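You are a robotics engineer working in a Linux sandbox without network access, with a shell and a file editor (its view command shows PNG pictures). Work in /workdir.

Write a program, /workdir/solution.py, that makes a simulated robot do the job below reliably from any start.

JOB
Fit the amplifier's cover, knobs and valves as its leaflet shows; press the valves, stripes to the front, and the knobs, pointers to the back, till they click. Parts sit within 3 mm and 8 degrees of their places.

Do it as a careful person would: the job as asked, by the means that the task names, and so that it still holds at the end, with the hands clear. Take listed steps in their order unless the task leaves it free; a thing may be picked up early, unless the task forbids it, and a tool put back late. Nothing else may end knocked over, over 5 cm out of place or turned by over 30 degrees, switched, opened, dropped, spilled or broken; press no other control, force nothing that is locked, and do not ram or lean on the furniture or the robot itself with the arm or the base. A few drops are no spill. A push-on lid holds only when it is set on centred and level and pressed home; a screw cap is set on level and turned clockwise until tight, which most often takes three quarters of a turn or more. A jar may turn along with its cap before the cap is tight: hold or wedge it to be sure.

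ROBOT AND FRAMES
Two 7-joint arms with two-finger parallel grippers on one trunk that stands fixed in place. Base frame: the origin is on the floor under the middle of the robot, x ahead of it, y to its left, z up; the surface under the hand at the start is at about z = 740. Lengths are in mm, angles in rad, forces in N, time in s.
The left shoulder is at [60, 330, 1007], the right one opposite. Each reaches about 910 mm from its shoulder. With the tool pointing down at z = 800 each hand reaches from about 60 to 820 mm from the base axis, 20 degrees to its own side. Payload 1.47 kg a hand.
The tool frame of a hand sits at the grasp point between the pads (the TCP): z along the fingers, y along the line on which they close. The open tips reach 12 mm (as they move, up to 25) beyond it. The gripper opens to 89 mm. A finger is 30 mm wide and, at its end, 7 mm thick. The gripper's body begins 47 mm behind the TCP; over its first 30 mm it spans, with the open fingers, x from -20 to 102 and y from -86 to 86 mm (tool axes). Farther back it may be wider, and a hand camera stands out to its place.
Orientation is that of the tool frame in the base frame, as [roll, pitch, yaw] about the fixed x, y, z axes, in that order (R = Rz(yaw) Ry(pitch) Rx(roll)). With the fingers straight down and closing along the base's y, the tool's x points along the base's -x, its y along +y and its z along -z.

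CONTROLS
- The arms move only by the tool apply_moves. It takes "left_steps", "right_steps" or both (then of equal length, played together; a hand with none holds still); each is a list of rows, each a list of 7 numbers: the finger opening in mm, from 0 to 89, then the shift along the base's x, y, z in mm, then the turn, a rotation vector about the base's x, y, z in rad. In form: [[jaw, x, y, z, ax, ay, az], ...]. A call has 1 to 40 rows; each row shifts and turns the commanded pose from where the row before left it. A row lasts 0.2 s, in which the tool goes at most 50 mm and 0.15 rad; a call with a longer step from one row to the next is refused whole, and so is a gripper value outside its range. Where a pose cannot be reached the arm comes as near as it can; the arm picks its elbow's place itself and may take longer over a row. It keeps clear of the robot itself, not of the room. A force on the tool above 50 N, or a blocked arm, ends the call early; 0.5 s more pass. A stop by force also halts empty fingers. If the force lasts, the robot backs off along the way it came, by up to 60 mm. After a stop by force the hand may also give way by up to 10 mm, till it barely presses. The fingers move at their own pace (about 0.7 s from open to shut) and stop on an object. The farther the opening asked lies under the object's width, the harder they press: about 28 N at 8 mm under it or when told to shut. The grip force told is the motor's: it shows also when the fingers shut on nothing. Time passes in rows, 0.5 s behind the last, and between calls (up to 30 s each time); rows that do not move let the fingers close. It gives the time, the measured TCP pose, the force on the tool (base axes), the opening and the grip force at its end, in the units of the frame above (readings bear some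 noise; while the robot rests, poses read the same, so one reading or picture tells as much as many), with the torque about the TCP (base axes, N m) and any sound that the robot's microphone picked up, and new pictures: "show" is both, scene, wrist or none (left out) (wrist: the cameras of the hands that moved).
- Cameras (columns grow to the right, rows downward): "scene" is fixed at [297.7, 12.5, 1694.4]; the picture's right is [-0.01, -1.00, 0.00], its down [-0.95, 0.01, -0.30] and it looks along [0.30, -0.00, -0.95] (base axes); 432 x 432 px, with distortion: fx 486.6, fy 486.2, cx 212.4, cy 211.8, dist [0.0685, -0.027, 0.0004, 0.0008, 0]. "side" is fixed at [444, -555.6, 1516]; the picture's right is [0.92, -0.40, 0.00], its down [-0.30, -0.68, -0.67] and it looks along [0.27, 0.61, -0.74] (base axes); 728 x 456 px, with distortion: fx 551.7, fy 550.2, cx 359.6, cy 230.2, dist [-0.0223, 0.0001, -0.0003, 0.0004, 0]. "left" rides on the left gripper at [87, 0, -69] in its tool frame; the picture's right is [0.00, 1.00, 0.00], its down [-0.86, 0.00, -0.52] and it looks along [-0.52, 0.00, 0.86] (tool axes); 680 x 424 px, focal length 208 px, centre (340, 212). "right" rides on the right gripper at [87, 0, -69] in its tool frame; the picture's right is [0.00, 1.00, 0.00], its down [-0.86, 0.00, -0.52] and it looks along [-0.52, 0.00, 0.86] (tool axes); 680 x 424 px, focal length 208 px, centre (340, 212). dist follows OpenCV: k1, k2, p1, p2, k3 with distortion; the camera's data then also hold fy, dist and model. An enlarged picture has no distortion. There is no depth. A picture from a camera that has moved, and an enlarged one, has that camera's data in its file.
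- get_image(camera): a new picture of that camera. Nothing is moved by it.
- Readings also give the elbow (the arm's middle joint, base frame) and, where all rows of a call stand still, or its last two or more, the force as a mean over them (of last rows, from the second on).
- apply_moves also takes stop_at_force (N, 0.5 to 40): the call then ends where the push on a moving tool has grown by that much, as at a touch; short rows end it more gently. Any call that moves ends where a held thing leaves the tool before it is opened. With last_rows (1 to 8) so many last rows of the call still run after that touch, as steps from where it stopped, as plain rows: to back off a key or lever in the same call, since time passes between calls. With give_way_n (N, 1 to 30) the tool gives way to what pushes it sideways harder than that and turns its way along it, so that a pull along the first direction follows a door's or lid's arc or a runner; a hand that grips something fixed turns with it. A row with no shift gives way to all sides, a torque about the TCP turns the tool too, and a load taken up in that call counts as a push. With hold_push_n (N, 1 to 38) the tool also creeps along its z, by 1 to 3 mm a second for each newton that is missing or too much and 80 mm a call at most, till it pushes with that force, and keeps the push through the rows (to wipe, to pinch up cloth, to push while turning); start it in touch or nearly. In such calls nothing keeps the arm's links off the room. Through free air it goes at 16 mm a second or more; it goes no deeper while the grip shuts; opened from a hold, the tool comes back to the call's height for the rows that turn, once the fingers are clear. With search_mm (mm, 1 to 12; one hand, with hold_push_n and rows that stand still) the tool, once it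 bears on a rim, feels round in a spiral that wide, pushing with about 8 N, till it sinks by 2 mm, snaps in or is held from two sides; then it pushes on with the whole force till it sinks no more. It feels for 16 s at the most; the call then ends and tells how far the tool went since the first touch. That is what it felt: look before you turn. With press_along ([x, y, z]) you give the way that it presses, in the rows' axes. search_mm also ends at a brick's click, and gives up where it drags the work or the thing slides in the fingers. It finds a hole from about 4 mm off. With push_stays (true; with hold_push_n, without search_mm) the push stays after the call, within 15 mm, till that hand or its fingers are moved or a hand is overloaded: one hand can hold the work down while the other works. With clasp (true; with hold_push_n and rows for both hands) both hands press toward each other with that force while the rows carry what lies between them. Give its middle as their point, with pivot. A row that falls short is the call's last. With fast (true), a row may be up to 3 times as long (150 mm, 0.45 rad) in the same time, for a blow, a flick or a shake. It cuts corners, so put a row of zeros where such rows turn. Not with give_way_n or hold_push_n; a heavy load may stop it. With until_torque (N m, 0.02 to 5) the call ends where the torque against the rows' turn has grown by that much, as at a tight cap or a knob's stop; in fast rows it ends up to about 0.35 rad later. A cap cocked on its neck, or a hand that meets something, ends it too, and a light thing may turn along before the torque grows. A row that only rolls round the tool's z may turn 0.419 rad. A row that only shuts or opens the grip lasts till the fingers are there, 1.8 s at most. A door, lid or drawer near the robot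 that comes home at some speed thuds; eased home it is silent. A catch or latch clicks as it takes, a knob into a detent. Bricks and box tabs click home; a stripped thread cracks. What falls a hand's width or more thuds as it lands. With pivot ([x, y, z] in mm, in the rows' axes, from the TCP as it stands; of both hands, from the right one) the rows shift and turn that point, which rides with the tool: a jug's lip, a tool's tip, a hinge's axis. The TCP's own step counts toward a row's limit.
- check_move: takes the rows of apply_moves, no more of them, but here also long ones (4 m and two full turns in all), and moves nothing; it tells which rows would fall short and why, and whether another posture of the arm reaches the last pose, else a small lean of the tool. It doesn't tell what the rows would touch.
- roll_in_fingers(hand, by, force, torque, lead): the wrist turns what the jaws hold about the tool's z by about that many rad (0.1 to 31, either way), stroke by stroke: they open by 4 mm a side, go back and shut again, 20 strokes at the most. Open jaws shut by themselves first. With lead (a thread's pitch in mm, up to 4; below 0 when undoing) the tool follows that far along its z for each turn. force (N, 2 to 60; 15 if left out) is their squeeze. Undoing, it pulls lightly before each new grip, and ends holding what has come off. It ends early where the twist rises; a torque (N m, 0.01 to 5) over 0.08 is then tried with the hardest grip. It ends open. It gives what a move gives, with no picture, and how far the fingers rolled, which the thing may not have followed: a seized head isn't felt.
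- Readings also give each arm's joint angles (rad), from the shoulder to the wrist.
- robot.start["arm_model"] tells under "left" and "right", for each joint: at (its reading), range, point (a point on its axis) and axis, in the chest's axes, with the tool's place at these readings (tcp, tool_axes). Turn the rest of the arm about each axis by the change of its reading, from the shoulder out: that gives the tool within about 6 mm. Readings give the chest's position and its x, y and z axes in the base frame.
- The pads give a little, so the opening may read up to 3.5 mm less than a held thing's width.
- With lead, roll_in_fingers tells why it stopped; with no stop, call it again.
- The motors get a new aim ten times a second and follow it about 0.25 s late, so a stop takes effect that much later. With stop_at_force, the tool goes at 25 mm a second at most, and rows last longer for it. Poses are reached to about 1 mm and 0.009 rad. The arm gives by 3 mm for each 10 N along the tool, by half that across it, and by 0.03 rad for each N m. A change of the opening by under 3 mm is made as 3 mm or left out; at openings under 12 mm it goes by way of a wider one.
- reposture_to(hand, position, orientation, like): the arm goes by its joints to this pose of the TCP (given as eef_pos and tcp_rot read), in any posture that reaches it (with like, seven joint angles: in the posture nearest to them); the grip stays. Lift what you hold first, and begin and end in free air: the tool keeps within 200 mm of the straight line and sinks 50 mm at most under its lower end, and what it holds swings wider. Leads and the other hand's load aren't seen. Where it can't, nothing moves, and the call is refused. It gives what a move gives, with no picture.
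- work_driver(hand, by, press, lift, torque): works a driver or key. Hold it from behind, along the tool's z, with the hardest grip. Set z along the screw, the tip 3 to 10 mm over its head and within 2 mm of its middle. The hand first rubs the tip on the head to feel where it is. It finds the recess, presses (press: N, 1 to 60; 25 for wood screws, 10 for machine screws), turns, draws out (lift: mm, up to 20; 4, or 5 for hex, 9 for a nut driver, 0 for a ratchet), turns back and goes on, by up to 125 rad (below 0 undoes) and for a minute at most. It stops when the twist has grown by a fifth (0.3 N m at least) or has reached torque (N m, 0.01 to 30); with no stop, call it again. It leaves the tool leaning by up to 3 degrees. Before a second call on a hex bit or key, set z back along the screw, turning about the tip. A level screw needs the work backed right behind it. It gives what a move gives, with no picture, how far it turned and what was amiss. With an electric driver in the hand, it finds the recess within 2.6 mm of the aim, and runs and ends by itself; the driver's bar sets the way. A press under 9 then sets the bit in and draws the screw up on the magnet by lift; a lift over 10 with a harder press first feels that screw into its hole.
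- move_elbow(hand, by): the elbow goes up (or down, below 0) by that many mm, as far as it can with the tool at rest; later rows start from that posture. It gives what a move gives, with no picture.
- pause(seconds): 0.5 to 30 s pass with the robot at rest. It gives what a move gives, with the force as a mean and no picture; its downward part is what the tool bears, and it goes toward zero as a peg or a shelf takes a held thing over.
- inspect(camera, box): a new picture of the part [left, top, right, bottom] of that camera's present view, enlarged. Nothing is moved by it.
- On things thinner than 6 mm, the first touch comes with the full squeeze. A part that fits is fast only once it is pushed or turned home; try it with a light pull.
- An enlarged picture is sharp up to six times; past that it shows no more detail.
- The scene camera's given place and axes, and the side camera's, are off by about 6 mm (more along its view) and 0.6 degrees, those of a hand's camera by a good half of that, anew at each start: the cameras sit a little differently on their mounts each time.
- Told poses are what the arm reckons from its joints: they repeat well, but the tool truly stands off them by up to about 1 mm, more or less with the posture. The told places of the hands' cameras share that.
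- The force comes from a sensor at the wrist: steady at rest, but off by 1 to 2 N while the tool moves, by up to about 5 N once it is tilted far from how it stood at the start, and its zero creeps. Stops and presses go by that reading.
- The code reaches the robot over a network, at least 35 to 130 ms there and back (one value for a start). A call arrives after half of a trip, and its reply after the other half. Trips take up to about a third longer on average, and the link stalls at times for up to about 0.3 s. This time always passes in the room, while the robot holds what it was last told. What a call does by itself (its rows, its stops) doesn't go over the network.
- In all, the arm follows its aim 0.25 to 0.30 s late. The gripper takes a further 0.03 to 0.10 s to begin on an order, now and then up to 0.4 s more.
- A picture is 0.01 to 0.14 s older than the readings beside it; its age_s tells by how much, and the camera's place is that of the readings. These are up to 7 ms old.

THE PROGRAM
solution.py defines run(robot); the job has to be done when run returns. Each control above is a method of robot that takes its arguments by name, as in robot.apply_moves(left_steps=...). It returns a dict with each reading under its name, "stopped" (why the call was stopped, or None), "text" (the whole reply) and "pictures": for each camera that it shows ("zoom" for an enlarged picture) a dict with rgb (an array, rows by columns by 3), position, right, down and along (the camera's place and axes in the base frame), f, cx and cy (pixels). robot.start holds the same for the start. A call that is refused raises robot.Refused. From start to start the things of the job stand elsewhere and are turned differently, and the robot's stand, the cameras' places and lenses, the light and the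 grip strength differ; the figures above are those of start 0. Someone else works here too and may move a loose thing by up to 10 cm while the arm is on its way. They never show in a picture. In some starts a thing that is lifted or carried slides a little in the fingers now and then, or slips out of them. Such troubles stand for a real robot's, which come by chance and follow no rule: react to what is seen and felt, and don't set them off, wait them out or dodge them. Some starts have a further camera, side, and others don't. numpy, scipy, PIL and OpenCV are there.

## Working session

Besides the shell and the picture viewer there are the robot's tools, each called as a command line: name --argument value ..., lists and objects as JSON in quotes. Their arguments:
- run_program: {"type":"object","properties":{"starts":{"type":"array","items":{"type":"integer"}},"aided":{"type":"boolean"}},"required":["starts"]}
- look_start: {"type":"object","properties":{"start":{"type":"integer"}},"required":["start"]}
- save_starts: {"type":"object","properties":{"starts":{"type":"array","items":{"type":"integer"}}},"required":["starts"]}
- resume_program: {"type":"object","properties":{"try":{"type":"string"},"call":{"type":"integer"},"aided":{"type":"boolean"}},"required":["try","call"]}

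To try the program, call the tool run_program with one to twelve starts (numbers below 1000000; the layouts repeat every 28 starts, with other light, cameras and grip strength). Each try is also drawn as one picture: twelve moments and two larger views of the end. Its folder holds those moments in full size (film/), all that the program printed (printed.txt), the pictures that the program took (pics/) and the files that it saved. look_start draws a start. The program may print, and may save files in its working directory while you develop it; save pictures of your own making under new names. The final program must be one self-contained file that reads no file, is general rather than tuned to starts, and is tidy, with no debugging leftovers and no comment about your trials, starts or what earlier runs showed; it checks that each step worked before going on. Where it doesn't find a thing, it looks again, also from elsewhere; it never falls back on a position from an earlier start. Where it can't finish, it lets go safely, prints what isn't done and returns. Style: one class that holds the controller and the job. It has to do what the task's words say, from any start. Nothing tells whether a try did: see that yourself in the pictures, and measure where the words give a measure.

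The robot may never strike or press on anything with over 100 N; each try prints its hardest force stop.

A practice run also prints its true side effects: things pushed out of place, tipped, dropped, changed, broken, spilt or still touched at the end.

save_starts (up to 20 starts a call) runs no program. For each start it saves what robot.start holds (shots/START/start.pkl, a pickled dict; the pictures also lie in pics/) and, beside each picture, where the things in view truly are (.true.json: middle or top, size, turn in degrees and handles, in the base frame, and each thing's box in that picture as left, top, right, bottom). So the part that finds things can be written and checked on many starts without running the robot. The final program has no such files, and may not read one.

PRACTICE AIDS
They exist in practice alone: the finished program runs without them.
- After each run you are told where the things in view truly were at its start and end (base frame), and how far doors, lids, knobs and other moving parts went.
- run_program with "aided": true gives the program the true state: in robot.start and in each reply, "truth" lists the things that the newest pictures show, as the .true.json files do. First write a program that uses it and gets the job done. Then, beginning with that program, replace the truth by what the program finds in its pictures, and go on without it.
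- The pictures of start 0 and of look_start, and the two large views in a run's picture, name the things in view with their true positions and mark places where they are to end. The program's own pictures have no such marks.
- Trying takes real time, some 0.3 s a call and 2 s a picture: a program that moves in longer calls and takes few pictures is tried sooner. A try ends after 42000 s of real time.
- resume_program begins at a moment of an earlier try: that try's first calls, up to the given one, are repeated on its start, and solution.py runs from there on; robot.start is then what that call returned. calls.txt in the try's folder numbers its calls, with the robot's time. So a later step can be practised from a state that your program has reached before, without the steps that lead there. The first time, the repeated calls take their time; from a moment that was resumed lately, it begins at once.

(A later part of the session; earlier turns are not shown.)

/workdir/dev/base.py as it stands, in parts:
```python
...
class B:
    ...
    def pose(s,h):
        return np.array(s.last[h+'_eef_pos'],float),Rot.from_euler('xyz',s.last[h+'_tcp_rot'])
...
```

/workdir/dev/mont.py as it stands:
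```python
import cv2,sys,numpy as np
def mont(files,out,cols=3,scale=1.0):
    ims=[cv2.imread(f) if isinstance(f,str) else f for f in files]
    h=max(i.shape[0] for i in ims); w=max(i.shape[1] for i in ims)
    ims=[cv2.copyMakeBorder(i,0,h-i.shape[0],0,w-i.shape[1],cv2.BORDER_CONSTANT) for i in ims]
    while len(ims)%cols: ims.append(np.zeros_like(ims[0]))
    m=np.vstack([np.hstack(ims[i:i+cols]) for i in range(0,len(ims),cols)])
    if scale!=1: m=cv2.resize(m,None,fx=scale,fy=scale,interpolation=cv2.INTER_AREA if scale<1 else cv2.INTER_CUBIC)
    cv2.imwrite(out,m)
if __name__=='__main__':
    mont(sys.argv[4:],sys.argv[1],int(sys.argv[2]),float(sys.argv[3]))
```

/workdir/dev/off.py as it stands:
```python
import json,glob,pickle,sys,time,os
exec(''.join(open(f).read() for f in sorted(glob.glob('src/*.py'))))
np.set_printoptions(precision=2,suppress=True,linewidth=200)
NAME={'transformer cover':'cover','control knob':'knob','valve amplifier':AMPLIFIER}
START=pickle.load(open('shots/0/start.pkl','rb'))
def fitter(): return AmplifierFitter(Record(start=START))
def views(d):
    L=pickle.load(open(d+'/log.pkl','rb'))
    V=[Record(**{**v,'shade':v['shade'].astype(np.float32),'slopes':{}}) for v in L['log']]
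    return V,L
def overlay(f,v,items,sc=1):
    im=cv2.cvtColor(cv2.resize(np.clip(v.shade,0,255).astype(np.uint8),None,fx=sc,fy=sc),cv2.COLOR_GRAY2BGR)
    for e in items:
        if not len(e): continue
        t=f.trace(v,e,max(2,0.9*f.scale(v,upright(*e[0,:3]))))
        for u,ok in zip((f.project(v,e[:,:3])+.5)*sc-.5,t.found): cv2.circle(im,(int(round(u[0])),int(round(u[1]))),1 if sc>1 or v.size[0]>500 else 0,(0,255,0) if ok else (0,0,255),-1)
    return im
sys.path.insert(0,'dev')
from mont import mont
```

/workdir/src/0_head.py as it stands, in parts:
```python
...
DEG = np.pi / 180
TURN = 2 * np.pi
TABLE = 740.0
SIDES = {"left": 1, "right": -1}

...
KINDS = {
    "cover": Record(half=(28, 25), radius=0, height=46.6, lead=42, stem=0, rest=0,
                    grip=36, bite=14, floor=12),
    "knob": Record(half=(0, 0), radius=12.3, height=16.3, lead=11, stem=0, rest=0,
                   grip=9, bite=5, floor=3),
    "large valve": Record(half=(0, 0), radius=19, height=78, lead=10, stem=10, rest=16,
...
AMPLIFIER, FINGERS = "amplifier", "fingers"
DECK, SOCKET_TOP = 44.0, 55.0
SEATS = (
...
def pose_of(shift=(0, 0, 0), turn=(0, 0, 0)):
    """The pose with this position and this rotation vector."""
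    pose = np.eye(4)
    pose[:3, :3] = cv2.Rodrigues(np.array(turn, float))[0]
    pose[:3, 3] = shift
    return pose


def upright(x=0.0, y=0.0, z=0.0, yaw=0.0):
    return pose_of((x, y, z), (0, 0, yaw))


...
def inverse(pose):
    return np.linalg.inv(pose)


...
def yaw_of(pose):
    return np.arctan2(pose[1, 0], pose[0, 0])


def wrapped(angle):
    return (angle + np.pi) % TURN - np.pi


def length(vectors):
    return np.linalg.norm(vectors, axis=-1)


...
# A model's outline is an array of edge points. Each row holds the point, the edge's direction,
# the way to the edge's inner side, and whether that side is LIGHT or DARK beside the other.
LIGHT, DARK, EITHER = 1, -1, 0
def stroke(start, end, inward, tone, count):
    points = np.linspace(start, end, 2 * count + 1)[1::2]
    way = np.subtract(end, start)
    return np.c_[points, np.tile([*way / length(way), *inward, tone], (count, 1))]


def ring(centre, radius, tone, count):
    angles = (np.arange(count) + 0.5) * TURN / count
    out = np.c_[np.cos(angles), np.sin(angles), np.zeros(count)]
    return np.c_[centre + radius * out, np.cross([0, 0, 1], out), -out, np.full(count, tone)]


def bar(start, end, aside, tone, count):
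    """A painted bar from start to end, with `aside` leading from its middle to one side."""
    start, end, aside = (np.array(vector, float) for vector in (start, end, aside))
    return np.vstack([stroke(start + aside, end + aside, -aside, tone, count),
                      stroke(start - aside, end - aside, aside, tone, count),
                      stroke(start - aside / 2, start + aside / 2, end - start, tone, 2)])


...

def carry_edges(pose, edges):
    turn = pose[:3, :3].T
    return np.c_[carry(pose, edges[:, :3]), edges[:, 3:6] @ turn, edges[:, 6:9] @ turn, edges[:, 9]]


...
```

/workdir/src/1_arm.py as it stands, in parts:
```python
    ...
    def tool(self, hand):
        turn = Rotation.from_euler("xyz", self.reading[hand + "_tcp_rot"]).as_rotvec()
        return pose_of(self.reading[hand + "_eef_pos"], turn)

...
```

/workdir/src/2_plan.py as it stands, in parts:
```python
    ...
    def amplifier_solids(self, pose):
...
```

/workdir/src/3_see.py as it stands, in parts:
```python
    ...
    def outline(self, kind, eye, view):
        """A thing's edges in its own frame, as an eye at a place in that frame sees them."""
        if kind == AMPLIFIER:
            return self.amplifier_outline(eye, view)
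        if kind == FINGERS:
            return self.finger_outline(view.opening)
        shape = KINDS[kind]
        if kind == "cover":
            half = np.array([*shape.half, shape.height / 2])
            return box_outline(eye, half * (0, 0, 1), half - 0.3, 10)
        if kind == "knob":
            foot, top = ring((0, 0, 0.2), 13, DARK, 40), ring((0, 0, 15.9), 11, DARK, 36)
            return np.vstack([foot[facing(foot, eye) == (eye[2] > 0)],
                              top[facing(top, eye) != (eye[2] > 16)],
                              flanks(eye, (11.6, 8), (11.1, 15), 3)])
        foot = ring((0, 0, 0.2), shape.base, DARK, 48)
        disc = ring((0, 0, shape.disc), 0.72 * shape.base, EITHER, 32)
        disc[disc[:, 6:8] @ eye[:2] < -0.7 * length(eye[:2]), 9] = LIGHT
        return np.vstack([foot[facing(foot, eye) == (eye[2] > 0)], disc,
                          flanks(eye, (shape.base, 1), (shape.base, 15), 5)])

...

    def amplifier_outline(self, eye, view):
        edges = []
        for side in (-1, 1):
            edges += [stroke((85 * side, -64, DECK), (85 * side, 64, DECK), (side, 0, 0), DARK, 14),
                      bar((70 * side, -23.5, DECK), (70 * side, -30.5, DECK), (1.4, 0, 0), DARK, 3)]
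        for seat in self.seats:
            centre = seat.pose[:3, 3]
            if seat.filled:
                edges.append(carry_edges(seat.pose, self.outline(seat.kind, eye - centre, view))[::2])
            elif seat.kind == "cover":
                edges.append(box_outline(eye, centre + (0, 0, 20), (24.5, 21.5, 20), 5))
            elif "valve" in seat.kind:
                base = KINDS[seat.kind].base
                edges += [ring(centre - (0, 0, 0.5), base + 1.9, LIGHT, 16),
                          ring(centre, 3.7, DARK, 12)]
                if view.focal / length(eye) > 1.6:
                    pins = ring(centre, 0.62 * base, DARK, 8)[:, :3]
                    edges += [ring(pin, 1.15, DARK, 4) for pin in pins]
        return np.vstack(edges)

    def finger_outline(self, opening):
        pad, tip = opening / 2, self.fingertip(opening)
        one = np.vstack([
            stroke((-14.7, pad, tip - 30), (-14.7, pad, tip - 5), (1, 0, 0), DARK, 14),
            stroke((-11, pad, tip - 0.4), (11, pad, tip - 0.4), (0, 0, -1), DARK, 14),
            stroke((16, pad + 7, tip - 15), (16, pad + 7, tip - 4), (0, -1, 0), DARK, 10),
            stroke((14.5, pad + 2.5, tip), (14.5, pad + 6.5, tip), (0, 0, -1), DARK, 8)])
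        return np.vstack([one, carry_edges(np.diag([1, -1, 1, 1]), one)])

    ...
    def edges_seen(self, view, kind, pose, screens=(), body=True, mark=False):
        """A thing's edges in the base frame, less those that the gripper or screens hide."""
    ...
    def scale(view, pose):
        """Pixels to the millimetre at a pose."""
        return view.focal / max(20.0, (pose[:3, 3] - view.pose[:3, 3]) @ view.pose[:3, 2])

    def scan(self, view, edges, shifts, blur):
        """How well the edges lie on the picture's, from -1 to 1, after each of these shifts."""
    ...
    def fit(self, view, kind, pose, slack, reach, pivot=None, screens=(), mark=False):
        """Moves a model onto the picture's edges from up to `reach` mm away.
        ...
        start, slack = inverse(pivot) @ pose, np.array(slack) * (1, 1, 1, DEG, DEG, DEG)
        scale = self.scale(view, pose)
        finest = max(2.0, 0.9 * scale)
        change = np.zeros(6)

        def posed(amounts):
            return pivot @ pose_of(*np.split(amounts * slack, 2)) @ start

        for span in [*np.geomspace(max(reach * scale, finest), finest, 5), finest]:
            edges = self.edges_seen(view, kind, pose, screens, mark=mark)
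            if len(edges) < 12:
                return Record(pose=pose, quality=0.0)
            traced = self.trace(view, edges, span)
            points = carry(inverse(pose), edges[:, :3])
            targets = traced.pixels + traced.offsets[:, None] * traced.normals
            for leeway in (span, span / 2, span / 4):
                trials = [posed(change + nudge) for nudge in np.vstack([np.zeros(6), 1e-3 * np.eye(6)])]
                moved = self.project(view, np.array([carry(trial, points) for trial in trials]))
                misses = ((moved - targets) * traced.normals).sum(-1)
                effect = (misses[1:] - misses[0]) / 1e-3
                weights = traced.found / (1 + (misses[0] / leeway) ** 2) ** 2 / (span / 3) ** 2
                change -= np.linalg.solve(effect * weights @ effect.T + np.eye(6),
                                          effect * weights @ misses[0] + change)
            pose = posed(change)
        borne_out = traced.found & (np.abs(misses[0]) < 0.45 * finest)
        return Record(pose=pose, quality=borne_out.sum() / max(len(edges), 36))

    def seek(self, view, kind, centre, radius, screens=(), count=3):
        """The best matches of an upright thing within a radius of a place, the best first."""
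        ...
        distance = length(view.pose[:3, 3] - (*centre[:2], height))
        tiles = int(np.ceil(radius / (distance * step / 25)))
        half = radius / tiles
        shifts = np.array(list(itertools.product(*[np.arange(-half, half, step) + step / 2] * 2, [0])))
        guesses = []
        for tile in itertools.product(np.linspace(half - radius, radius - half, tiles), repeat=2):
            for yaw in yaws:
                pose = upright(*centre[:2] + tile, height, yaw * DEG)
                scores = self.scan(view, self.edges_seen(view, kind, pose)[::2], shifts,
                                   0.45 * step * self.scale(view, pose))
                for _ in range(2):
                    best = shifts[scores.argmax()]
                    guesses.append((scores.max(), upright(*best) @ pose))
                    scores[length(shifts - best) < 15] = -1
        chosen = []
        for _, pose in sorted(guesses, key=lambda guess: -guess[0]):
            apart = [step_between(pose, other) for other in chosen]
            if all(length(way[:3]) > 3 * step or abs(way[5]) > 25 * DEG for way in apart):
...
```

View /workdir/start0/pics/000_side.png

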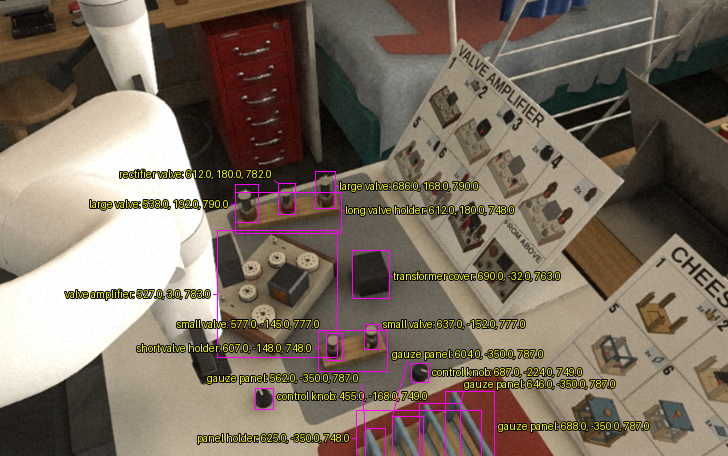

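```bash
cd /workdir && cat > dev/t_crop.py <<'E'
exec(open('dev/off.py').read())
ims=[]
for d in sorted(glob.glob('runs/01[12]_*')):
    V,L=views(d); f=fitter()
    print(d,[tuple(v.size) for v in V[:3]],[round(v.focal) for v in V[:3]])
    im=overlay(f,V[0],[]); ims.append(cv2.resize(im,(480,int(480*im.shape[0]/im.shape[1])),interpolation=cv2.INTER_AREA))
mont(ims,'view/a.png',4)
E
python3 dev/t_crop.py
```

```text
runs/011_start12 [(np.int64(432), np.int64(432)), (np.int64(432), np.int64(432)), (np.int64(432), np.int64(432))] [503, 1223, 1251]
runs/011_start2 [(np.int64(432), np.int64(432)), (np.int64(432), np.int64(432)), (np.int64(432), np.int64(432))] [614, 1683, 1573]
runs/012_start57 [(np.int64(432), np.int64(432)), (np.int64(432), np.int64(432)), (np.int64(432), np.int64(432))] [526, 1308, 1204]
runs/012_start59 [(np.int64(432), np.int64(432)), (np.int64(432), np.int64(432)), (np.int64(432), np.int64(432))] [584, 1214, 1389]
runs/012_start62 [(np.int64(432), np.int64(432)), (np.int64(432), np.int64(432)), (np.int64(432), np.int64(432))] [555, 1273, 1356]
runs/012_start64 [(np.int64(432), np.int64(432)), (np.int64(432), np.int64(432)), (np.int64(432), np.int64(432))] [588, 1438, 1075]
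runs/012_start65 [(np.int64(432), np.int64(432)), (np.int64(432), np.int64(432)), (np.int64(432), np.int64(432))] [655, 1563, 1660]
runs/012_start66 [(np.int64(432), np.int64(432)), (np.int64(432), np.int64(432)), (np.int64(432), np.int64(432))] [592, 1195, 1297]
runs/012_start71 [(np.int64(432), np.int64(432)), (np.int64(432), np.int64(432)), (np.int64(432), np.int64(432))] [488, 1131, 1109]
runs/012_start75 [(np.int64(432), np.int64(432)), (np.int64(432), np.int64(432)), (np.int64(432), np.int64(432))] [560, 1573, 1388]
runs/012_start82 [(np.int64(432), np.int64(432)), (np.int64(432), np.int64(432)), (np.int64(432), np.int64(432))] [524, 1257, 1407]
runs/012_start83 [(np.int64(432), np.int64(432)), (np.int64(432), np.int64(432)), (np.int64(432), np.int64(432))] [512, 1219, 1275]
```

View /workdir/view/a.png

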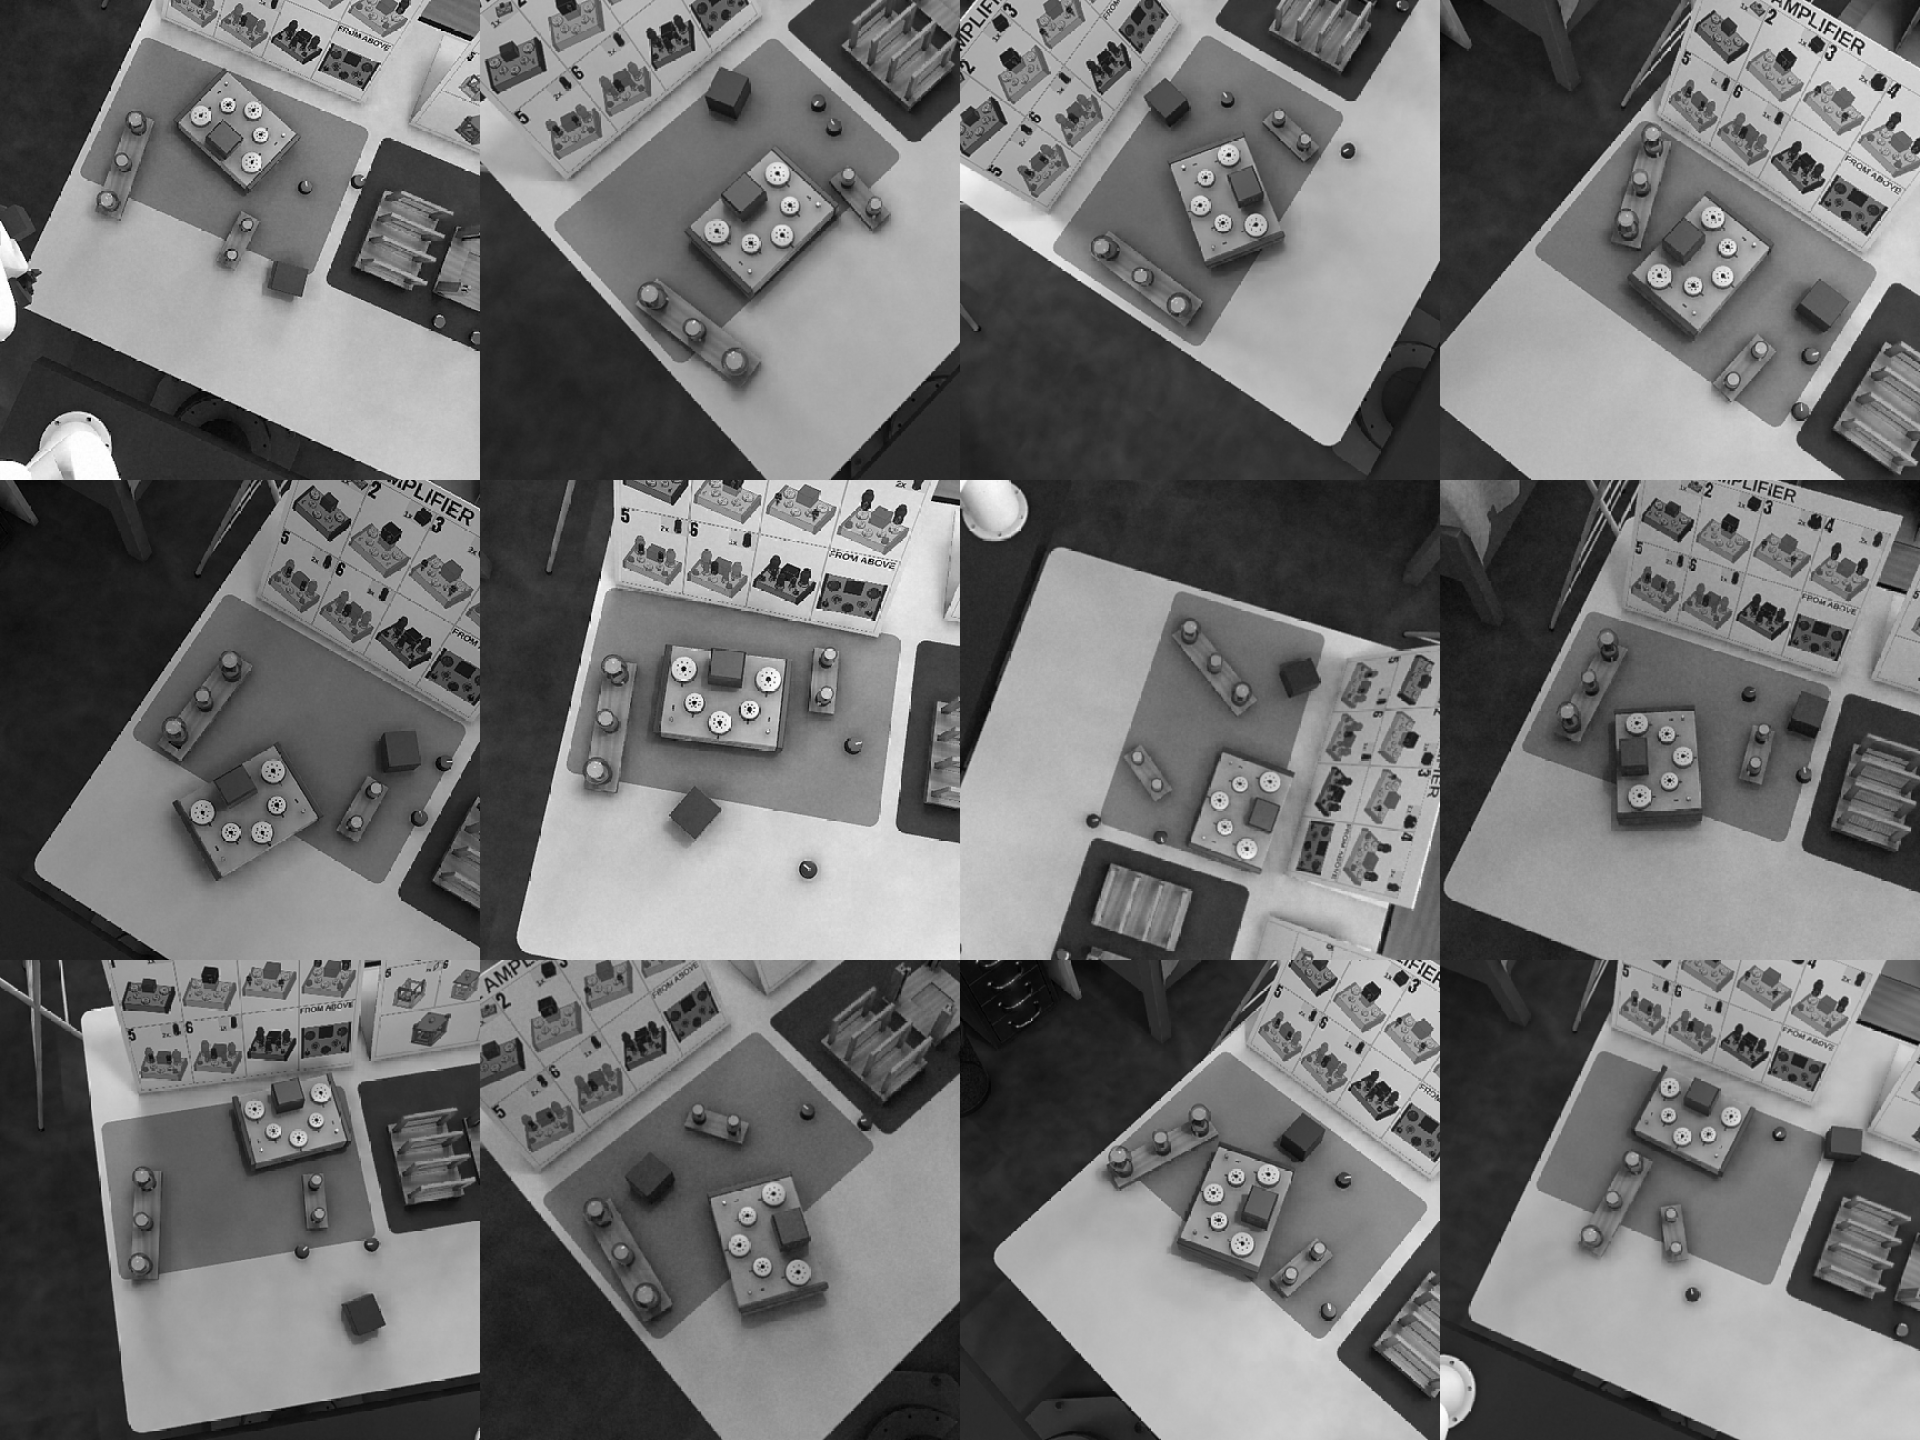

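```bash
cd /workdir && cat > dev/t_survey2.py <<'E'
exec(open('dev/off.py').read())
for d in sorted(glob.glob('runs/01[12]_*')):
    V,L=views(d); f=fitter(); o=[]; t0=time.time()
    T={}
    for t in L['truth']: T.setdefault(NAME.get(t['name'],t['name']),[]).append(t)
    a=T[AMPLIFIER][0]
    ms=f.seek(V[0],AMPLIFIER,np.array(a['centre'][:2],float),40,count=3)
    off=ms[0].pose[:2,3]-a['centre'][:2]
    print(d[5:],'off',off.round(0),end=' ')
    for k in KINDS:
        ms=sorted([m for v in V[1:7] for m in f.seek(v,k,np.array(v.point,float),155)],key=lambda m:-m.quality)
        u=[]
        for m in ms:
            if all(length(m.pose[:2,3]-x.pose[:2,3])>20 for x in u): u.append(m)
        s=''
        for t in T[k]:
            m=min(u,key=lambda m:length(m.pose[:2,3]-off-t['centre'][:2]))
            s+=f"{m.quality*100:.0f}@{length(m.pose[:2,3]-off-t['centre'][:2]):.0f}"+(f"/{wrapped(2*(yaw_of(m.pose)-t['yaw']*DEG))/2/DEG:.0f}" if k=='cover' else '')+' '
        fl=[m for m in u if min(length(m.pose[:2,3]-off-t['centre'][:2]) for t in T[k])>25][0]
        near=min(L['truth'],key=lambda t:length(fl.pose[:2,3]-off-t['centre'][:2]))
        print('|',k[0],s+f"x{fl.quality*100:.0f}{near['name'][:2] if length(fl.pose[:2,3]-off-near['centre'][:2])<40 else ''}",end='')
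    print()
E
python3 dev/t_survey2.py
```

```text
011_start12 off [ -4. -17.] | c 42@5/90 x45va| k 60@3 55@2 x64sm| l 75@0 88@1 x48| s 66@0 63@2 x40co| r 78@0 x48sm
011_start2 off [ 8. -1.] | c 60@2/-0 x40| k 87@50 87@2 x40| l 17@40 36@5 x51va| s 75@59 75@1 x35co| r 43@38 x68sm
012_start57 off [  9. -23.] | c 73@3/1 x40la| k 70@3 80@2 x32re| l 65@1 59@1 x48re| s 91@2 77@2 x43co| r 63@1 x51sm
012_start59 off [-10.   2.] | c 65@6/1 x40| k 60@5 70@6 x64sm| l 46@5 66@3 x42re| s 57@3 63@5 x42co| r 67@4 x52co
012_start62 off [-11.  -0.] | c 65@2/0 x48| k 67@2 70@2 x61sm| l 77@2 55@1 x52| s 66@1 71@1 x42co| r 76@2 x54sm
012_start64 off [10.  4.] | c 58@3/-90 x52| k 56@2 68@2 x36sm| l 71@2 77@2 x55re| s 86@1 77@1 x45co| r 80@2 x55sm
012_start65 off [ 2. 13.] | c 50@7/1 x67va| k 40@1 68@2 x70sm| l 88@1 94@2 x49| s 100@2 97@2 x38co| r 92@1 x51sm
012_start66 off [-10.   6.] | c 88@3/1 x60| k 86@2 77@2 x41tr| l 83@2 42@72 x42va| s 83@2 82@1 x36co| r 79@2 x65sm
012_start71 off [-7.  5.] | c 57@4/-89 x48| k 55@1 80@1 x44ga| l 74@1 80@2 x48| s 77@1 83@1 x38co| r 77@1 x40sm
012_start75 off [6. 4.] | c 40@6/-84 x37la| k 76@1 60@1 x40va| l 77@1 11@62 x43re| s 71@0 91@0 x45co| r 69@1 x42sm
012_start82 off [-1. -3.] | c 85@2/0 x42| k 27@89 61@1 x32tr| l 85@2 85@148 x48va| s 66@0 20@23 x43co| r 30@79 x43sm
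012_start83 off [13. -9.] | c 60@3/90 x53| k 82@3 40@1 x73sm| l 75@2 78@2 x52re| s 73@2 83@3 x39co| r 83@2 x52co
```

```bash
cd /workdir
cat > dev/t_cal.py <<'E'
exec(open('dev/off.py').read())
for d in sorted(glob.glob('runs/01[12]_*')):
    V,L=views(d); a=[t for t in L['truth'] if t['name']=='valve amplifier'][0]
    print(d[5:],end=' ')
    for i in range(7,len(V),3):
        f=fitter(); v=V[i]; h=v.camera
        mount=inverse(v.tool)@v.pose; m0=mount.copy()
        mid=np.array(v.point)
        m=f.seek(v,AMPLIFIER,mid,35)[0]
        m=f.fit(v,AMPLIFIER,m.pose,(5,5,5,1,1,2),3,screens=f.amplifier_solids(m.pose))
        lv=np.cross(m.pose[:3,2],(0,0,1))@v.pose[:3,:3]
        mount=mount@pose_of(turn=lv); incam=inverse(v.pose)@m.pose
        s=f"| {h[0]} q{m.quality:.2f} tilt{length(lv)/DEG:.2f}"
        for w in V[i+1:i+3]:
            w.pose=w.tool@mount
            shifts = np.array(list(itertools.product(np.arange(-9, 9.1, 1.5), repeat=3)))
            sc=f.scan(w,f.edges_seen(w,FINGERS,w.tool),shifts,3)
            mm=f.fit(w,FINGERS,upright(*shifts[sc.argmax()])@w.tool,(3,3,3,0,0,.3),1.5)
            mount=inverse(mm.pose)@w.pose
            A=v.tool@mount@incam
            e=A[:3,3]-(*a['centre'][:2],740)
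            s+=f" q{mm.quality:.2f} {(e@v.tool[:3,:3]).round(1)}"
        print(s,end='')
    print()
E
python3 dev/t_cal.py
```

```text
011_start12 | l q0.69 tilt0.51 q0.64 [-0.8 -1.1 -2.3] q0.79 [-0.9 -1.1 -2.2]
011_start2 | l q0.86 tilt0.10 q0.71 [ 0.6 -0.2  0.3] q1.00 [ 0.3 -0.2  0.3]| r q0.59 tilt0.32 q0.91 [-0.8 -0.6  0.7] q1.00 [-1.  -0.6  1. ]
012_start57 | l q0.79 tilt0.25 q0.86 [-0.3  0.1 -1.2] q1.00 [-0.5  0.1 -1.1]| r q0.84 tilt0.12 q0.78 [ 0.   0.4 -0.3] q0.84 [-0.1  0.4 -0.3]
012_start59 | l q0.61 tilt0.13 q0.80 [-0.6  1.1 -1.1] q0.74 [-1.   1.2 -0.7]| r q0.85 tilt0.47 q0.96 [ 0.   0.5 -0.4] q0.78 [-0.4  0.5  0. ]
012_start62 | l q0.67 tilt1.52 q0.84 [-2.5 -1.6 -2.5] q0.86 [-2.4 -1.7 -2.5]| r q0.83 tilt0.30 q0.95 [ 0.9 -0.5 -0.7] q0.98 [ 0.7 -0.5 -0.6]
012_start64 | l q0.11 tilt0.86 q0.77 [-20.7  -0.2 -10.5] q0.92 [-20.7  -0.1 -10.8]| r q0.64 tilt0.23 q0.96 [-1.4  0.5 -0.7] q0.82 [-1.3  0.6 -0.9]
012_start65 | l q0.82 tilt0.17 q0.86 [-0.2  0.1 -0.3] q0.87 [-0.3  0.1 -0.3]| r q0.79 tilt0.64 q0.89 [ 1.5 -0.2 -0.1] q0.83 [ 1.6 -0.2 -0.2]
012_start66 | l q0.87 tilt0.51 q0.74 [ 0.6 -0.2  0.2] q0.90 [ 0.4 -0.1  0.1]| r q0.89 tilt0.50 q0.74 [ 0.6  0.2 -0.1] q0.79 [ 0.5  0.2 -0.2]
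012_start71 | l q0.82 tilt0.44 q0.89 [0.7 0.4 0. ] q0.87 [0.2 0.5 0.6]| r q0.85 tilt0.29 q0.90 [ 0.4 -0.3 -0.2] q0.87 [-0.1 -0.3  0.3]
012_start75 | l q0.92 tilt0.23 q0.77 [-0.9 -0.3 -0.1] q0.95 [-1.  -0.3 -0.1]| r q0.89 tilt0.30 q0.82 [-0.3 -0.  -0.2] q0.88 [-0.4  0.  -0.2]
012_start82 | l q0.93 tilt0.02 q0.82 [-0.1 -0.5 -0.3] q0.71 [-0.3 -0.4  0.1]| r q0.87 tilt0.24 q0.91 [0.3 0.1 1.2] q0.85 [0.3 0.  1.5]
012_start83 | l q0.86 tilt0.34 q0.41 [ 5.5  1.6 -3.5] q0.95 [ 0.7 -0.3  0.6]| r q0.89 tilt0.17 q0.93 [-0.3 -0.3  0.2] q0.93 [-0.5 -0.3  0.5]
```

```bash
cd /workdir && cat > dev/t_cal2.py <<'E'
exec(open('dev/off.py').read())
ims=[]
for d,i in (('011_start12',7),('012_start62',7),('012_start64',7),('012_start59',7)):
    V,L=views('runs/'+d); a=[t for t in L['truth'] if t['name']=='valve amplifier'][0]
    f=fitter(); v=V[i]
    m=f.seek(v,AMPLIFIER,np.array(v.point),35)[0]
    m=f.fit(v,AMPLIFIER,m.pose,(5,5,5,1,1,2),3,screens=f.amplifier_solids(m.pose))
    print(a,[t for t in L['truth2'] if t['name']=='valve amplifier'])
    ims.append(overlay(f,v,[f.edges_seen(v,AMPLIFIER,m.pose,f.amplifier_solids(m.pose))]))
mont(ims,'view/a.png',2)
E
python3 dev/t_cal2.py
```

```text
{'name': 'valve amplifier', 'centre': [691.0, 296.0, 783.0], 'size': [190.0, 136.0, 86.0], 'yaw': 70.0, 'tilt': 0, 'foot_top_z': [740.0, 826.0]} [{'name': 'valve amplifier', 'centre': [691.0, 296.0, 783.0], 'size': [190.0, 136.0, 86.0], 'yaw': 70.0, 'tilt': 0, 'foot_top_z': [740.0, 826.0]}]
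{'name': 'valve amplifier', 'centre': [443.0, -49.0, 783.0], 'size': [190.0, 136.0, 86.0], 'yaw': -28.0, 'tilt': 0, 'foot_top_z': [740.0, 826.0]} [{'name': 'valve amplifier', 'centre': [443.0, -49.0, 783.0], 'size': [190.0, 136.0, 86.0], 'yaw': -28.0, 'tilt': 0, 'foot_top_z': [740.0, 826.0]}]
{'name': 'valve amplifier', 'centre': [696.0, 71.0, 783.0], 'size': [190.0, 136.0, 86.0], 'yaw': -87.0, 'tilt': 0, 'foot_top_z': [740.0, 826.0]} [{'name': 'valve amplifier', 'centre': [696.0, 71.0, 783.0], 'size': [190.0, 136.0, 86.0], 'yaw': -87.0, 'tilt': 0, 'foot_top_z': [740.0, 826.0]}]
{'name': 'valve amplifier', 'centre': [686.0, 49.0, 783.0], 'size': [190.0, 136.0, 86.0], 'yaw': -5.0, 'tilt': 0, 'foot_top_z': [740.0, 826.0]} [{'name': 'valve amplifier', 'centre': [686.0, 49.0, 783.0], 'size': [190.0, 136.0, 86.0], 'yaw': -5.0, 'tilt': 0, 'foot_top_z': [740.0, 826.0]}]
```

View /workdir/view/a.png

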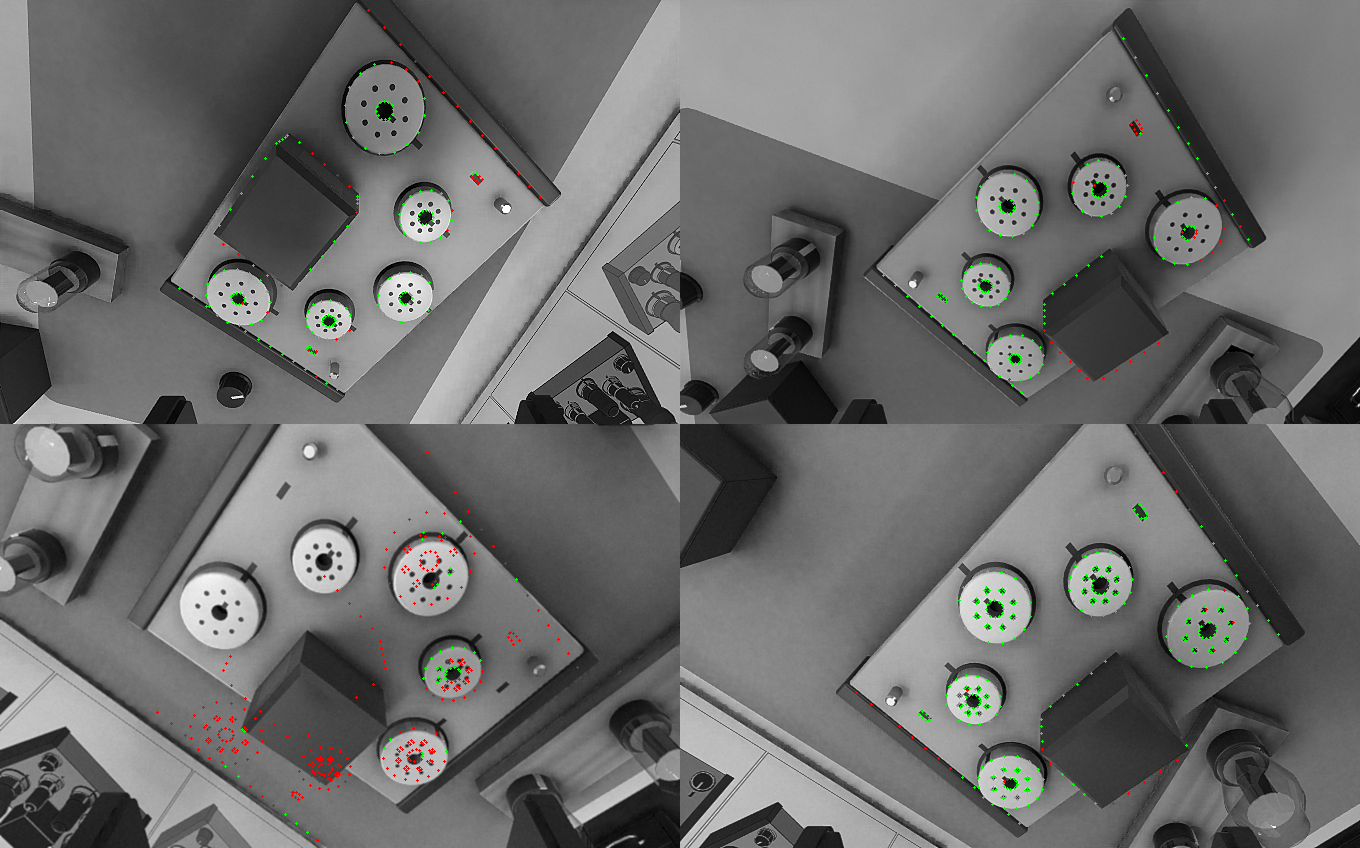

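```bash
cd /workdir && python3 - <<'E'
import re
def sub(p,a,b,n=1):
    s=open(p).read(); assert s.count(a)>=1,(p,a); open(p,'w').write(s.replace(a,b))
h='src/0_head.py'; s='src/3_see.py'
sub(h,'''# the way to the edge's inner side, and whether that side is LIGHT or DARK beside the other.''','''# the way to the middle of the patch that it bounds, and whether that patch is LIGHT or DARK.''')
sub(h,'''    return np.c_[centre + radius * out, np.cross([0, 0, 1], out), -out, np.full(count, tone)]''','''    return np.c_[centre + radius * out, np.cross(UP, out), -radius * out, np.full(count, tone)]''')
sub(h,'''TABLE = 740.0
''','''UP = np.array([0.0, 0.0, 1.0])
TABLE = 740.0
''')
sub(h,'''stroke(start - aside / 2, start + aside / 2, end - start, tone, 2)])''','''stroke(start - aside / 2, start + aside / 2, (end - start) / 8, tone, 2)])''')
sub(h,'''def carry_edges(''','''def coarser_than(size, edges):
    return edges[length(edges[:, 6:9]) > size]


def carry_edges(''')
sub(s,'''self.amplifier_outline(eye, view)
        if kind == FINGERS''','''self.amplifier_outline(eye, view)
        if kind == FINGERS''')
sub(s,'''disc[disc[:, 6:8] @ eye[:2] < -0.7 * length(eye[:2]), 9] = LIGHT''','''disc[disc[:, :2] @ eye[:2] > 0.5 * shape.base * length(eye[:2]), 9] = LIGHT''')
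a=open(s).read(); i=a.index('    def amplifier_outline'); j=a.index('    def finger_outline')
a=a[:i]+'''    def amplifier_outline(self, eye, view):
        edges = []
        for x in (-85, 85):
            edges.append(stroke((x, -64, CHEEK), (x, 64, CHEEK), (x / 17, 0, 0), DARK, 14))
        for seat in self.seats:
            centre = seat.pose[:3, 3]
            if seat.kind == "knob":
                edges.append(bar(centre + (0, 22.5, 0), centre + (0, 15.5, 0), (1.4, 0, 0), DARK, 3))
            if seat.filled:
                edges.append(carry_edges(seat.pose, self.outline(seat.kind, eye - centre, view))[::2])
            elif "valve" in seat.kind:
                base = KINDS[seat.kind].base
                edges += [ring(centre - UP / 2, base + 1.9, LIGHT, 24), ring(centre, 3.7, DARK, 12)]
                edges += [ring(pin, 1.15, DARK, 4) for pin in ring(centre, 0.62 * base, 0, 8)[:, :3]]
        return np.vstack(edges)

'''+a[j:]
open(s,'w').write(a)
sub(h,'DECK, SOCKET_TOP = 44.0, 55.0','CHEEK, DECK, SOCKET_TOP = 43.2, 44.0, 55.0')
sub(s,'''(1, 0, 0), DARK, 14),
            stroke((-11, pad, tip - 0.4), (11, pad, tip - 0.4), (0, 0, -1), DARK, 14),
            stroke((16, pad + 7, tip - 15), (16, pad + 7, tip - 4), (0, -1, 0), DARK, 10),
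            stroke((14.5, pad + 2.5, tip), (14.5, pad + 6.5, tip), (0, 0, -1), DARK, 8)])''','''(9, 0, 0), DARK, 14),
            stroke((-11, pad, tip - 0.4), (11, pad, tip - 0.4), (0, 0, -9), DARK, 14),
            stroke((16, pad + 7, tip - 15), (16, pad + 7, tip - 4), (0, -4, 0), DARK, 10),
            stroke((14.5, pad + 2.5, tip), (14.5, pad + 6.5, tip), (0, 0, -4), DARK, 8)])''')
sub(s,'''            edges = self.edges_seen(view, kind, pose, screens, mark=mark)
''','''            edges = self.edges_seen(view, kind, pose, screens, mark=mark)
            edges = coarser_than(0.55 * span / scale, edges)
''')
sub(s,'''                scores = self.scan(view, self.edges_seen(view, kind, pose)[::2], shifts,
                                   0.45 * step * self.scale(view, pose))''','''                edges = coarser_than(step, self.edges_seen(view, kind, pose))
                scores = self.scan(view, edges[::len(edges) // 50 + 1], shifts,
                                   0.45 * step * self.scale(view, pose))''')
E
python3 dev/t_cal.py | sed 's/ q[01].[0-9]* \[[^]]*\] q/ q/g'
```

```text
011_start12 | l q0.86 tilt0.78 q0.79 [-1.3  0.1 -1.4]
011_start2 | l q0.96 tilt0.10 q1.00 [ 0.4 -0.1  0.4]| r q0.64 tilt0.22 q1.00 [ 0.2 -0.4  0.3]
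012_start57 | l q0.94 tilt0.07 q0.99 [-0.2 -0.2 -0.5]| r q0.88 tilt0.21 q0.85 [-0.   0.2 -0.3]
012_start59 | l q0.18 tilt1.48 q0.75 [ 1.7 30.4 -5.6]| r q0.97 tilt0.39 q0.78 [-0.2  0.6 -0. ]
012_start62 | l q0.86 tilt0.25 q0.86 [-0.1 -0.1 -1. ]| r q0.75 tilt0.67 q0.99 [ 1.3 -0.9  0. ]
012_start64 | l q0.50 tilt0.33 q0.92 [-0.3  0.1 -1.9]| r q0.98 tilt0.53 q0.85 [-0.   0.1 -0.6]
012_start65 | l q0.96 tilt0.21 q0.87 [-0.4  0.1 -0.5]| r q0.81 tilt0.69 q0.84 [ 1.8 -0.5 -0.2]
012_start66 | l q0.94 tilt0.47 q0.91 [ 0.6 -0.1  0.1]| r q0.94 tilt0.54 q0.78 [ 0.6  0.1 -0.5]
012_start71 | l q0.94 tilt0.49 q0.88 [0.1 0.3 0.3]| r q0.91 tilt0.26 q0.85 [-0.1 -0.2  0.2]
012_start75 | l q0.94 tilt0.29 q0.93 [-0.6 -0.1 -0.1]| r q0.93 tilt0.21 q0.88 [-0.2 -0.2 -0.2]
012_start82 | l q0.94 tilt0.07 q0.72 [-0.1 -0.5  0.1]| r q0.94 tilt0.18 q0.85 [ 0.4 -0.2  1.5]
012_start83 | l q0.96 tilt0.28 q0.93 [ 0.7 -0.5  0.5]| r q0.98 tilt0.19 q0.93 [-0.3 -0.3  0. ]
```

```bash
cd /workdir && cat > dev/t_cal2.py <<'E'
exec(open('dev/off.py').read())
ims=[]
for d,i in (('011_start2',10),('012_start62',10),('012_start64',7),('012_start65',10)):
    V,L=views('runs/'+d); a=[t for t in L['truth'] if t['name']=='valve amplifier'][0]
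    f=fitter(); v=V[i]
    m=f.seek(v,AMPLIFIER,np.array(v.point),35,count=8)[0]
    for it in range(3):
        m=f.fit(v,AMPLIFIER,m.pose,(5,5,5,1,1,2),3 if it==0 else 1,screens=f.amplifier_solids(m.pose))
        print(d,round(m.quality,2),m.pose[:3,3]-(*a['centre'][:2],740),m.pose[:2,2]/DEG,f.scale(v,m.pose))
    ims.append(overlay(f,v,[f.edges_seen(v,AMPLIFIER,m.pose,f.amplifier_solids(m.pose))]))
mont(ims,'view/a.png',2)
E
python3 dev/t_cal2.py
```

```text
011_start2 0.64 [ 1.48  1.65 -0.78] [-0.22  0.04] 1.6092235453009902
011_start2 0.6 [ 1.65  1.64 -0.63] [-0.58  0.03] 1.6095228567425608
011_start2 0.6 [ 1.74  1.64 -0.6 ] [-0.68  0.03] 1.6094143471316493
012_start62 0.75 [ 0.66 -3.47 -4.61] [-0.61 -0.27] 1.6390146357669118
012_start62 0.94 [-0.02 -3.52 -4.52] [ 0.07 -0.16] 1.6412960580814426
012_start62 0.93 [-0.04 -3.53 -4.52] [ 0.08 -0.15] 1.6413132468447222
012_start64 0.5 [-2.24 -3.31 -6.52] [ 0.31 -0.1 ] 1.7829759506452438
012_start64 0.97 [-1.62 -2.79 -8.96] [ 0.4  -0.11] 1.766527470837163
012_start64 0.97 [-1.62 -2.81 -8.98] [ 0.41 -0.09] 1.7665005287509037
012_start65 0.81 [ 2.12 -8.1  -4.19] [-0.41  0.55] 1.8570123805637135
012_start65 0.96 [ 1.92 -8.32 -4.67] [-0.07  0.63] 1.8541003839155494
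012_start65 0.96 [ 1.9  -8.33 -4.68] [-0.05  0.64] 1.8541067240304514
```

View /workdir/view/a.png

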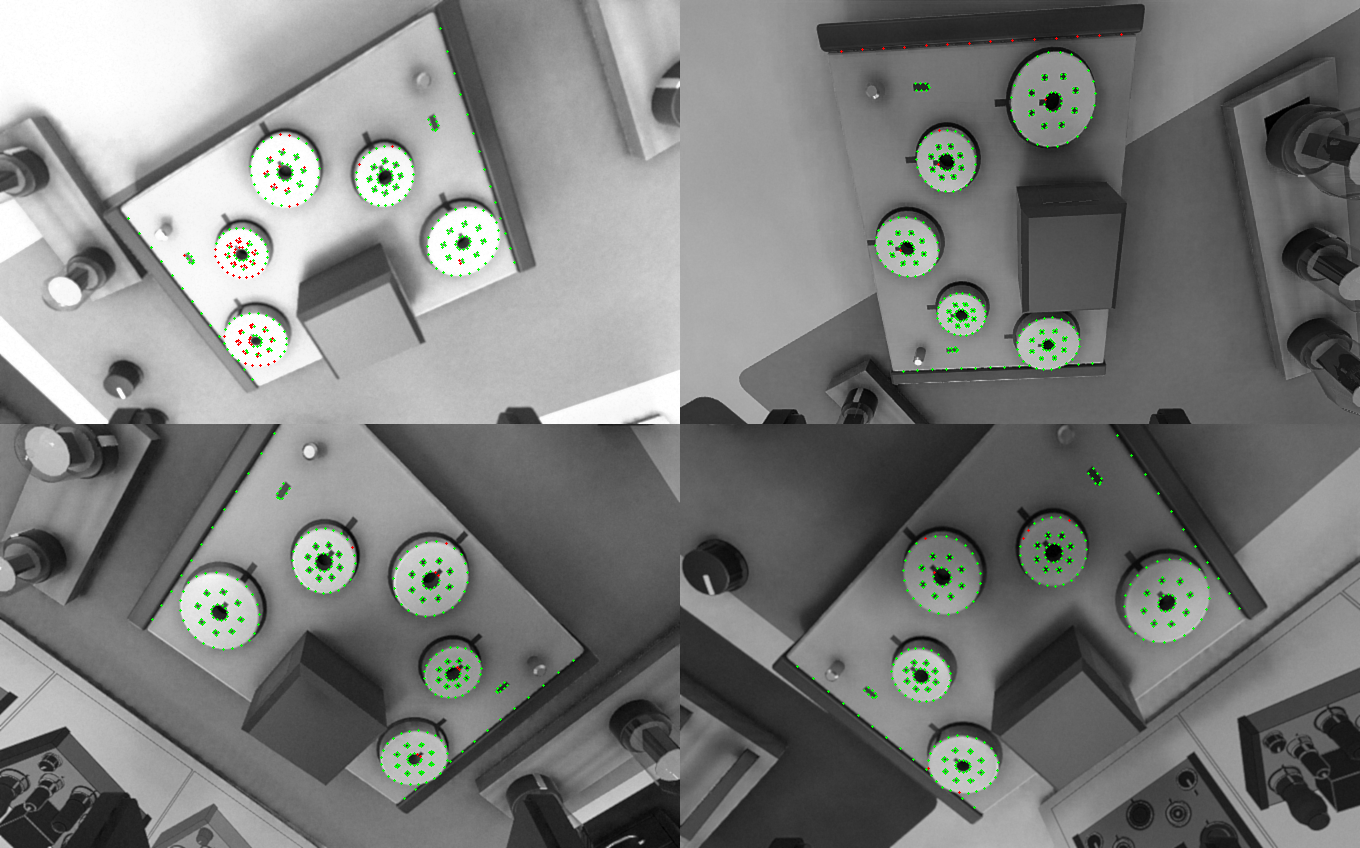

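```bash
cd /workdir && cat > dev/sub.py <<'E'
def sub(p,a,b):
    p=p if '/' in p else __import__('glob').glob(f'src/{p}*')[0]
    s=open(p).read(); assert s.count(a)==1,(p,s.count(a),a); open(p,'w').write(s.replace(a,b))
def method(p,name,text):
    """replace a whole method"""
    import re
    p=__import__('glob').glob(f'src/{p}*')[0]; s=open(p).read()
    m=re.search(r'(    @staticmethod\n)?    def '+name+r'\(.*?(?=\n\n    def |\n\n    @|\n\n    # ---|\n\n\ndef |\n*\Z)',s,re.S); assert m,name
    text=text.strip('\n')
    open(p,'w').write(s[:m.start()]+text+s[m.end():] if text else s[:m.start()].rstrip('\n')+s[m.end():])
E
python3 - <<'E'
exec(open('dev/sub.py').read())
sub('3','(x / 17, 0, 0), DARK, 14)','(x / 14, 0, 0), DARK, 8)')
sub('3','for span in [*np.geomspace(max(reach * scale, finest), finest, 5), finest]:','for span in [*np.geomspace(max(reach * scale, finest), finest, 6), finest]:')
sub('3','** 2 / (span / 3) ** 2','** 2 / (finest / 3) ** 2')
E
sed -i 's/m=f.seek(v,AMPLIFIER,mid,35)\[0\]/m=f.seek(v,AMPLIFIER,mid,35,count=6)[0]/' dev/t_cal.py; python3 dev/t_cal.py | sed 's/ q[01].[0-9]* \[[^]]*\] q/ q/g'
```

```text
011_start12 | l q0.85 tilt0.27 q0.76 [-0.6 -0.5 -0.5]
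011_start2 | l q0.96 tilt0.08 q1.00 [ 0.3 -0.1  0.3]| r q0.63 tilt0.19 q1.00 [ 0.1 -0.5  0.3]
012_start57 | l q0.94 tilt0.04 q0.99 [-0.3 -0.2 -0.5]| r q0.89 tilt0.21 q0.85 [ 0.   0.2 -0.3]
012_start59 | l q0.15 tilt1.29 q0.76 [ 1.3 28.9 -8.4]| r q0.98 tilt0.38 q0.77 [-0.1  0.6 -0. ]
012_start62 | l q0.89 tilt0.44 q0.86 [ 0.3 -1.3 -0.5]| r q0.78 tilt0.67 q0.99 [ 1.3 -0.9  0.1]
012_start64 | l q0.72 tilt0.24 q0.92 [-1.   0.3 -0.2]| r q0.86 tilt0.11 q0.80 [-0.5  0.7 -0.9]
012_start65 | l q0.96 tilt0.22 q0.89 [-0.5  0.  -0.5]| r q0.87 tilt0.57 q0.84 [ 1.3 -0.  -0.1]
012_start66 | l q0.95 tilt0.48 q0.90 [ 0.6 -0.1  0. ]| r q0.94 tilt0.50 q0.78 [ 0.6  0.1 -0.6]
012_start71 | l q0.94 tilt0.50 q0.87 [0.  0.3 0.3]| r q0.93 tilt0.25 q0.86 [-0.1 -0.2  0.2]
012_start75 | l q0.98 tilt0.34 q0.93 [-1.3 -0.4 -0.1]| r q0.94 tilt0.21 q0.88 [-0.2 -0.1 -0.2]
012_start82 | l q0.95 tilt0.07 q0.71 [-0.1 -0.4  0.1]| r q0.95 tilt0.21 q0.86 [ 0.3 -0.2  1.4]
012_start83 | l q0.96 tilt0.28 q0.93 [ 0.8 -0.5  0.5]| r q0.98 tilt0.21 q0.93 [-0.4 -0.3 -0. ]
```

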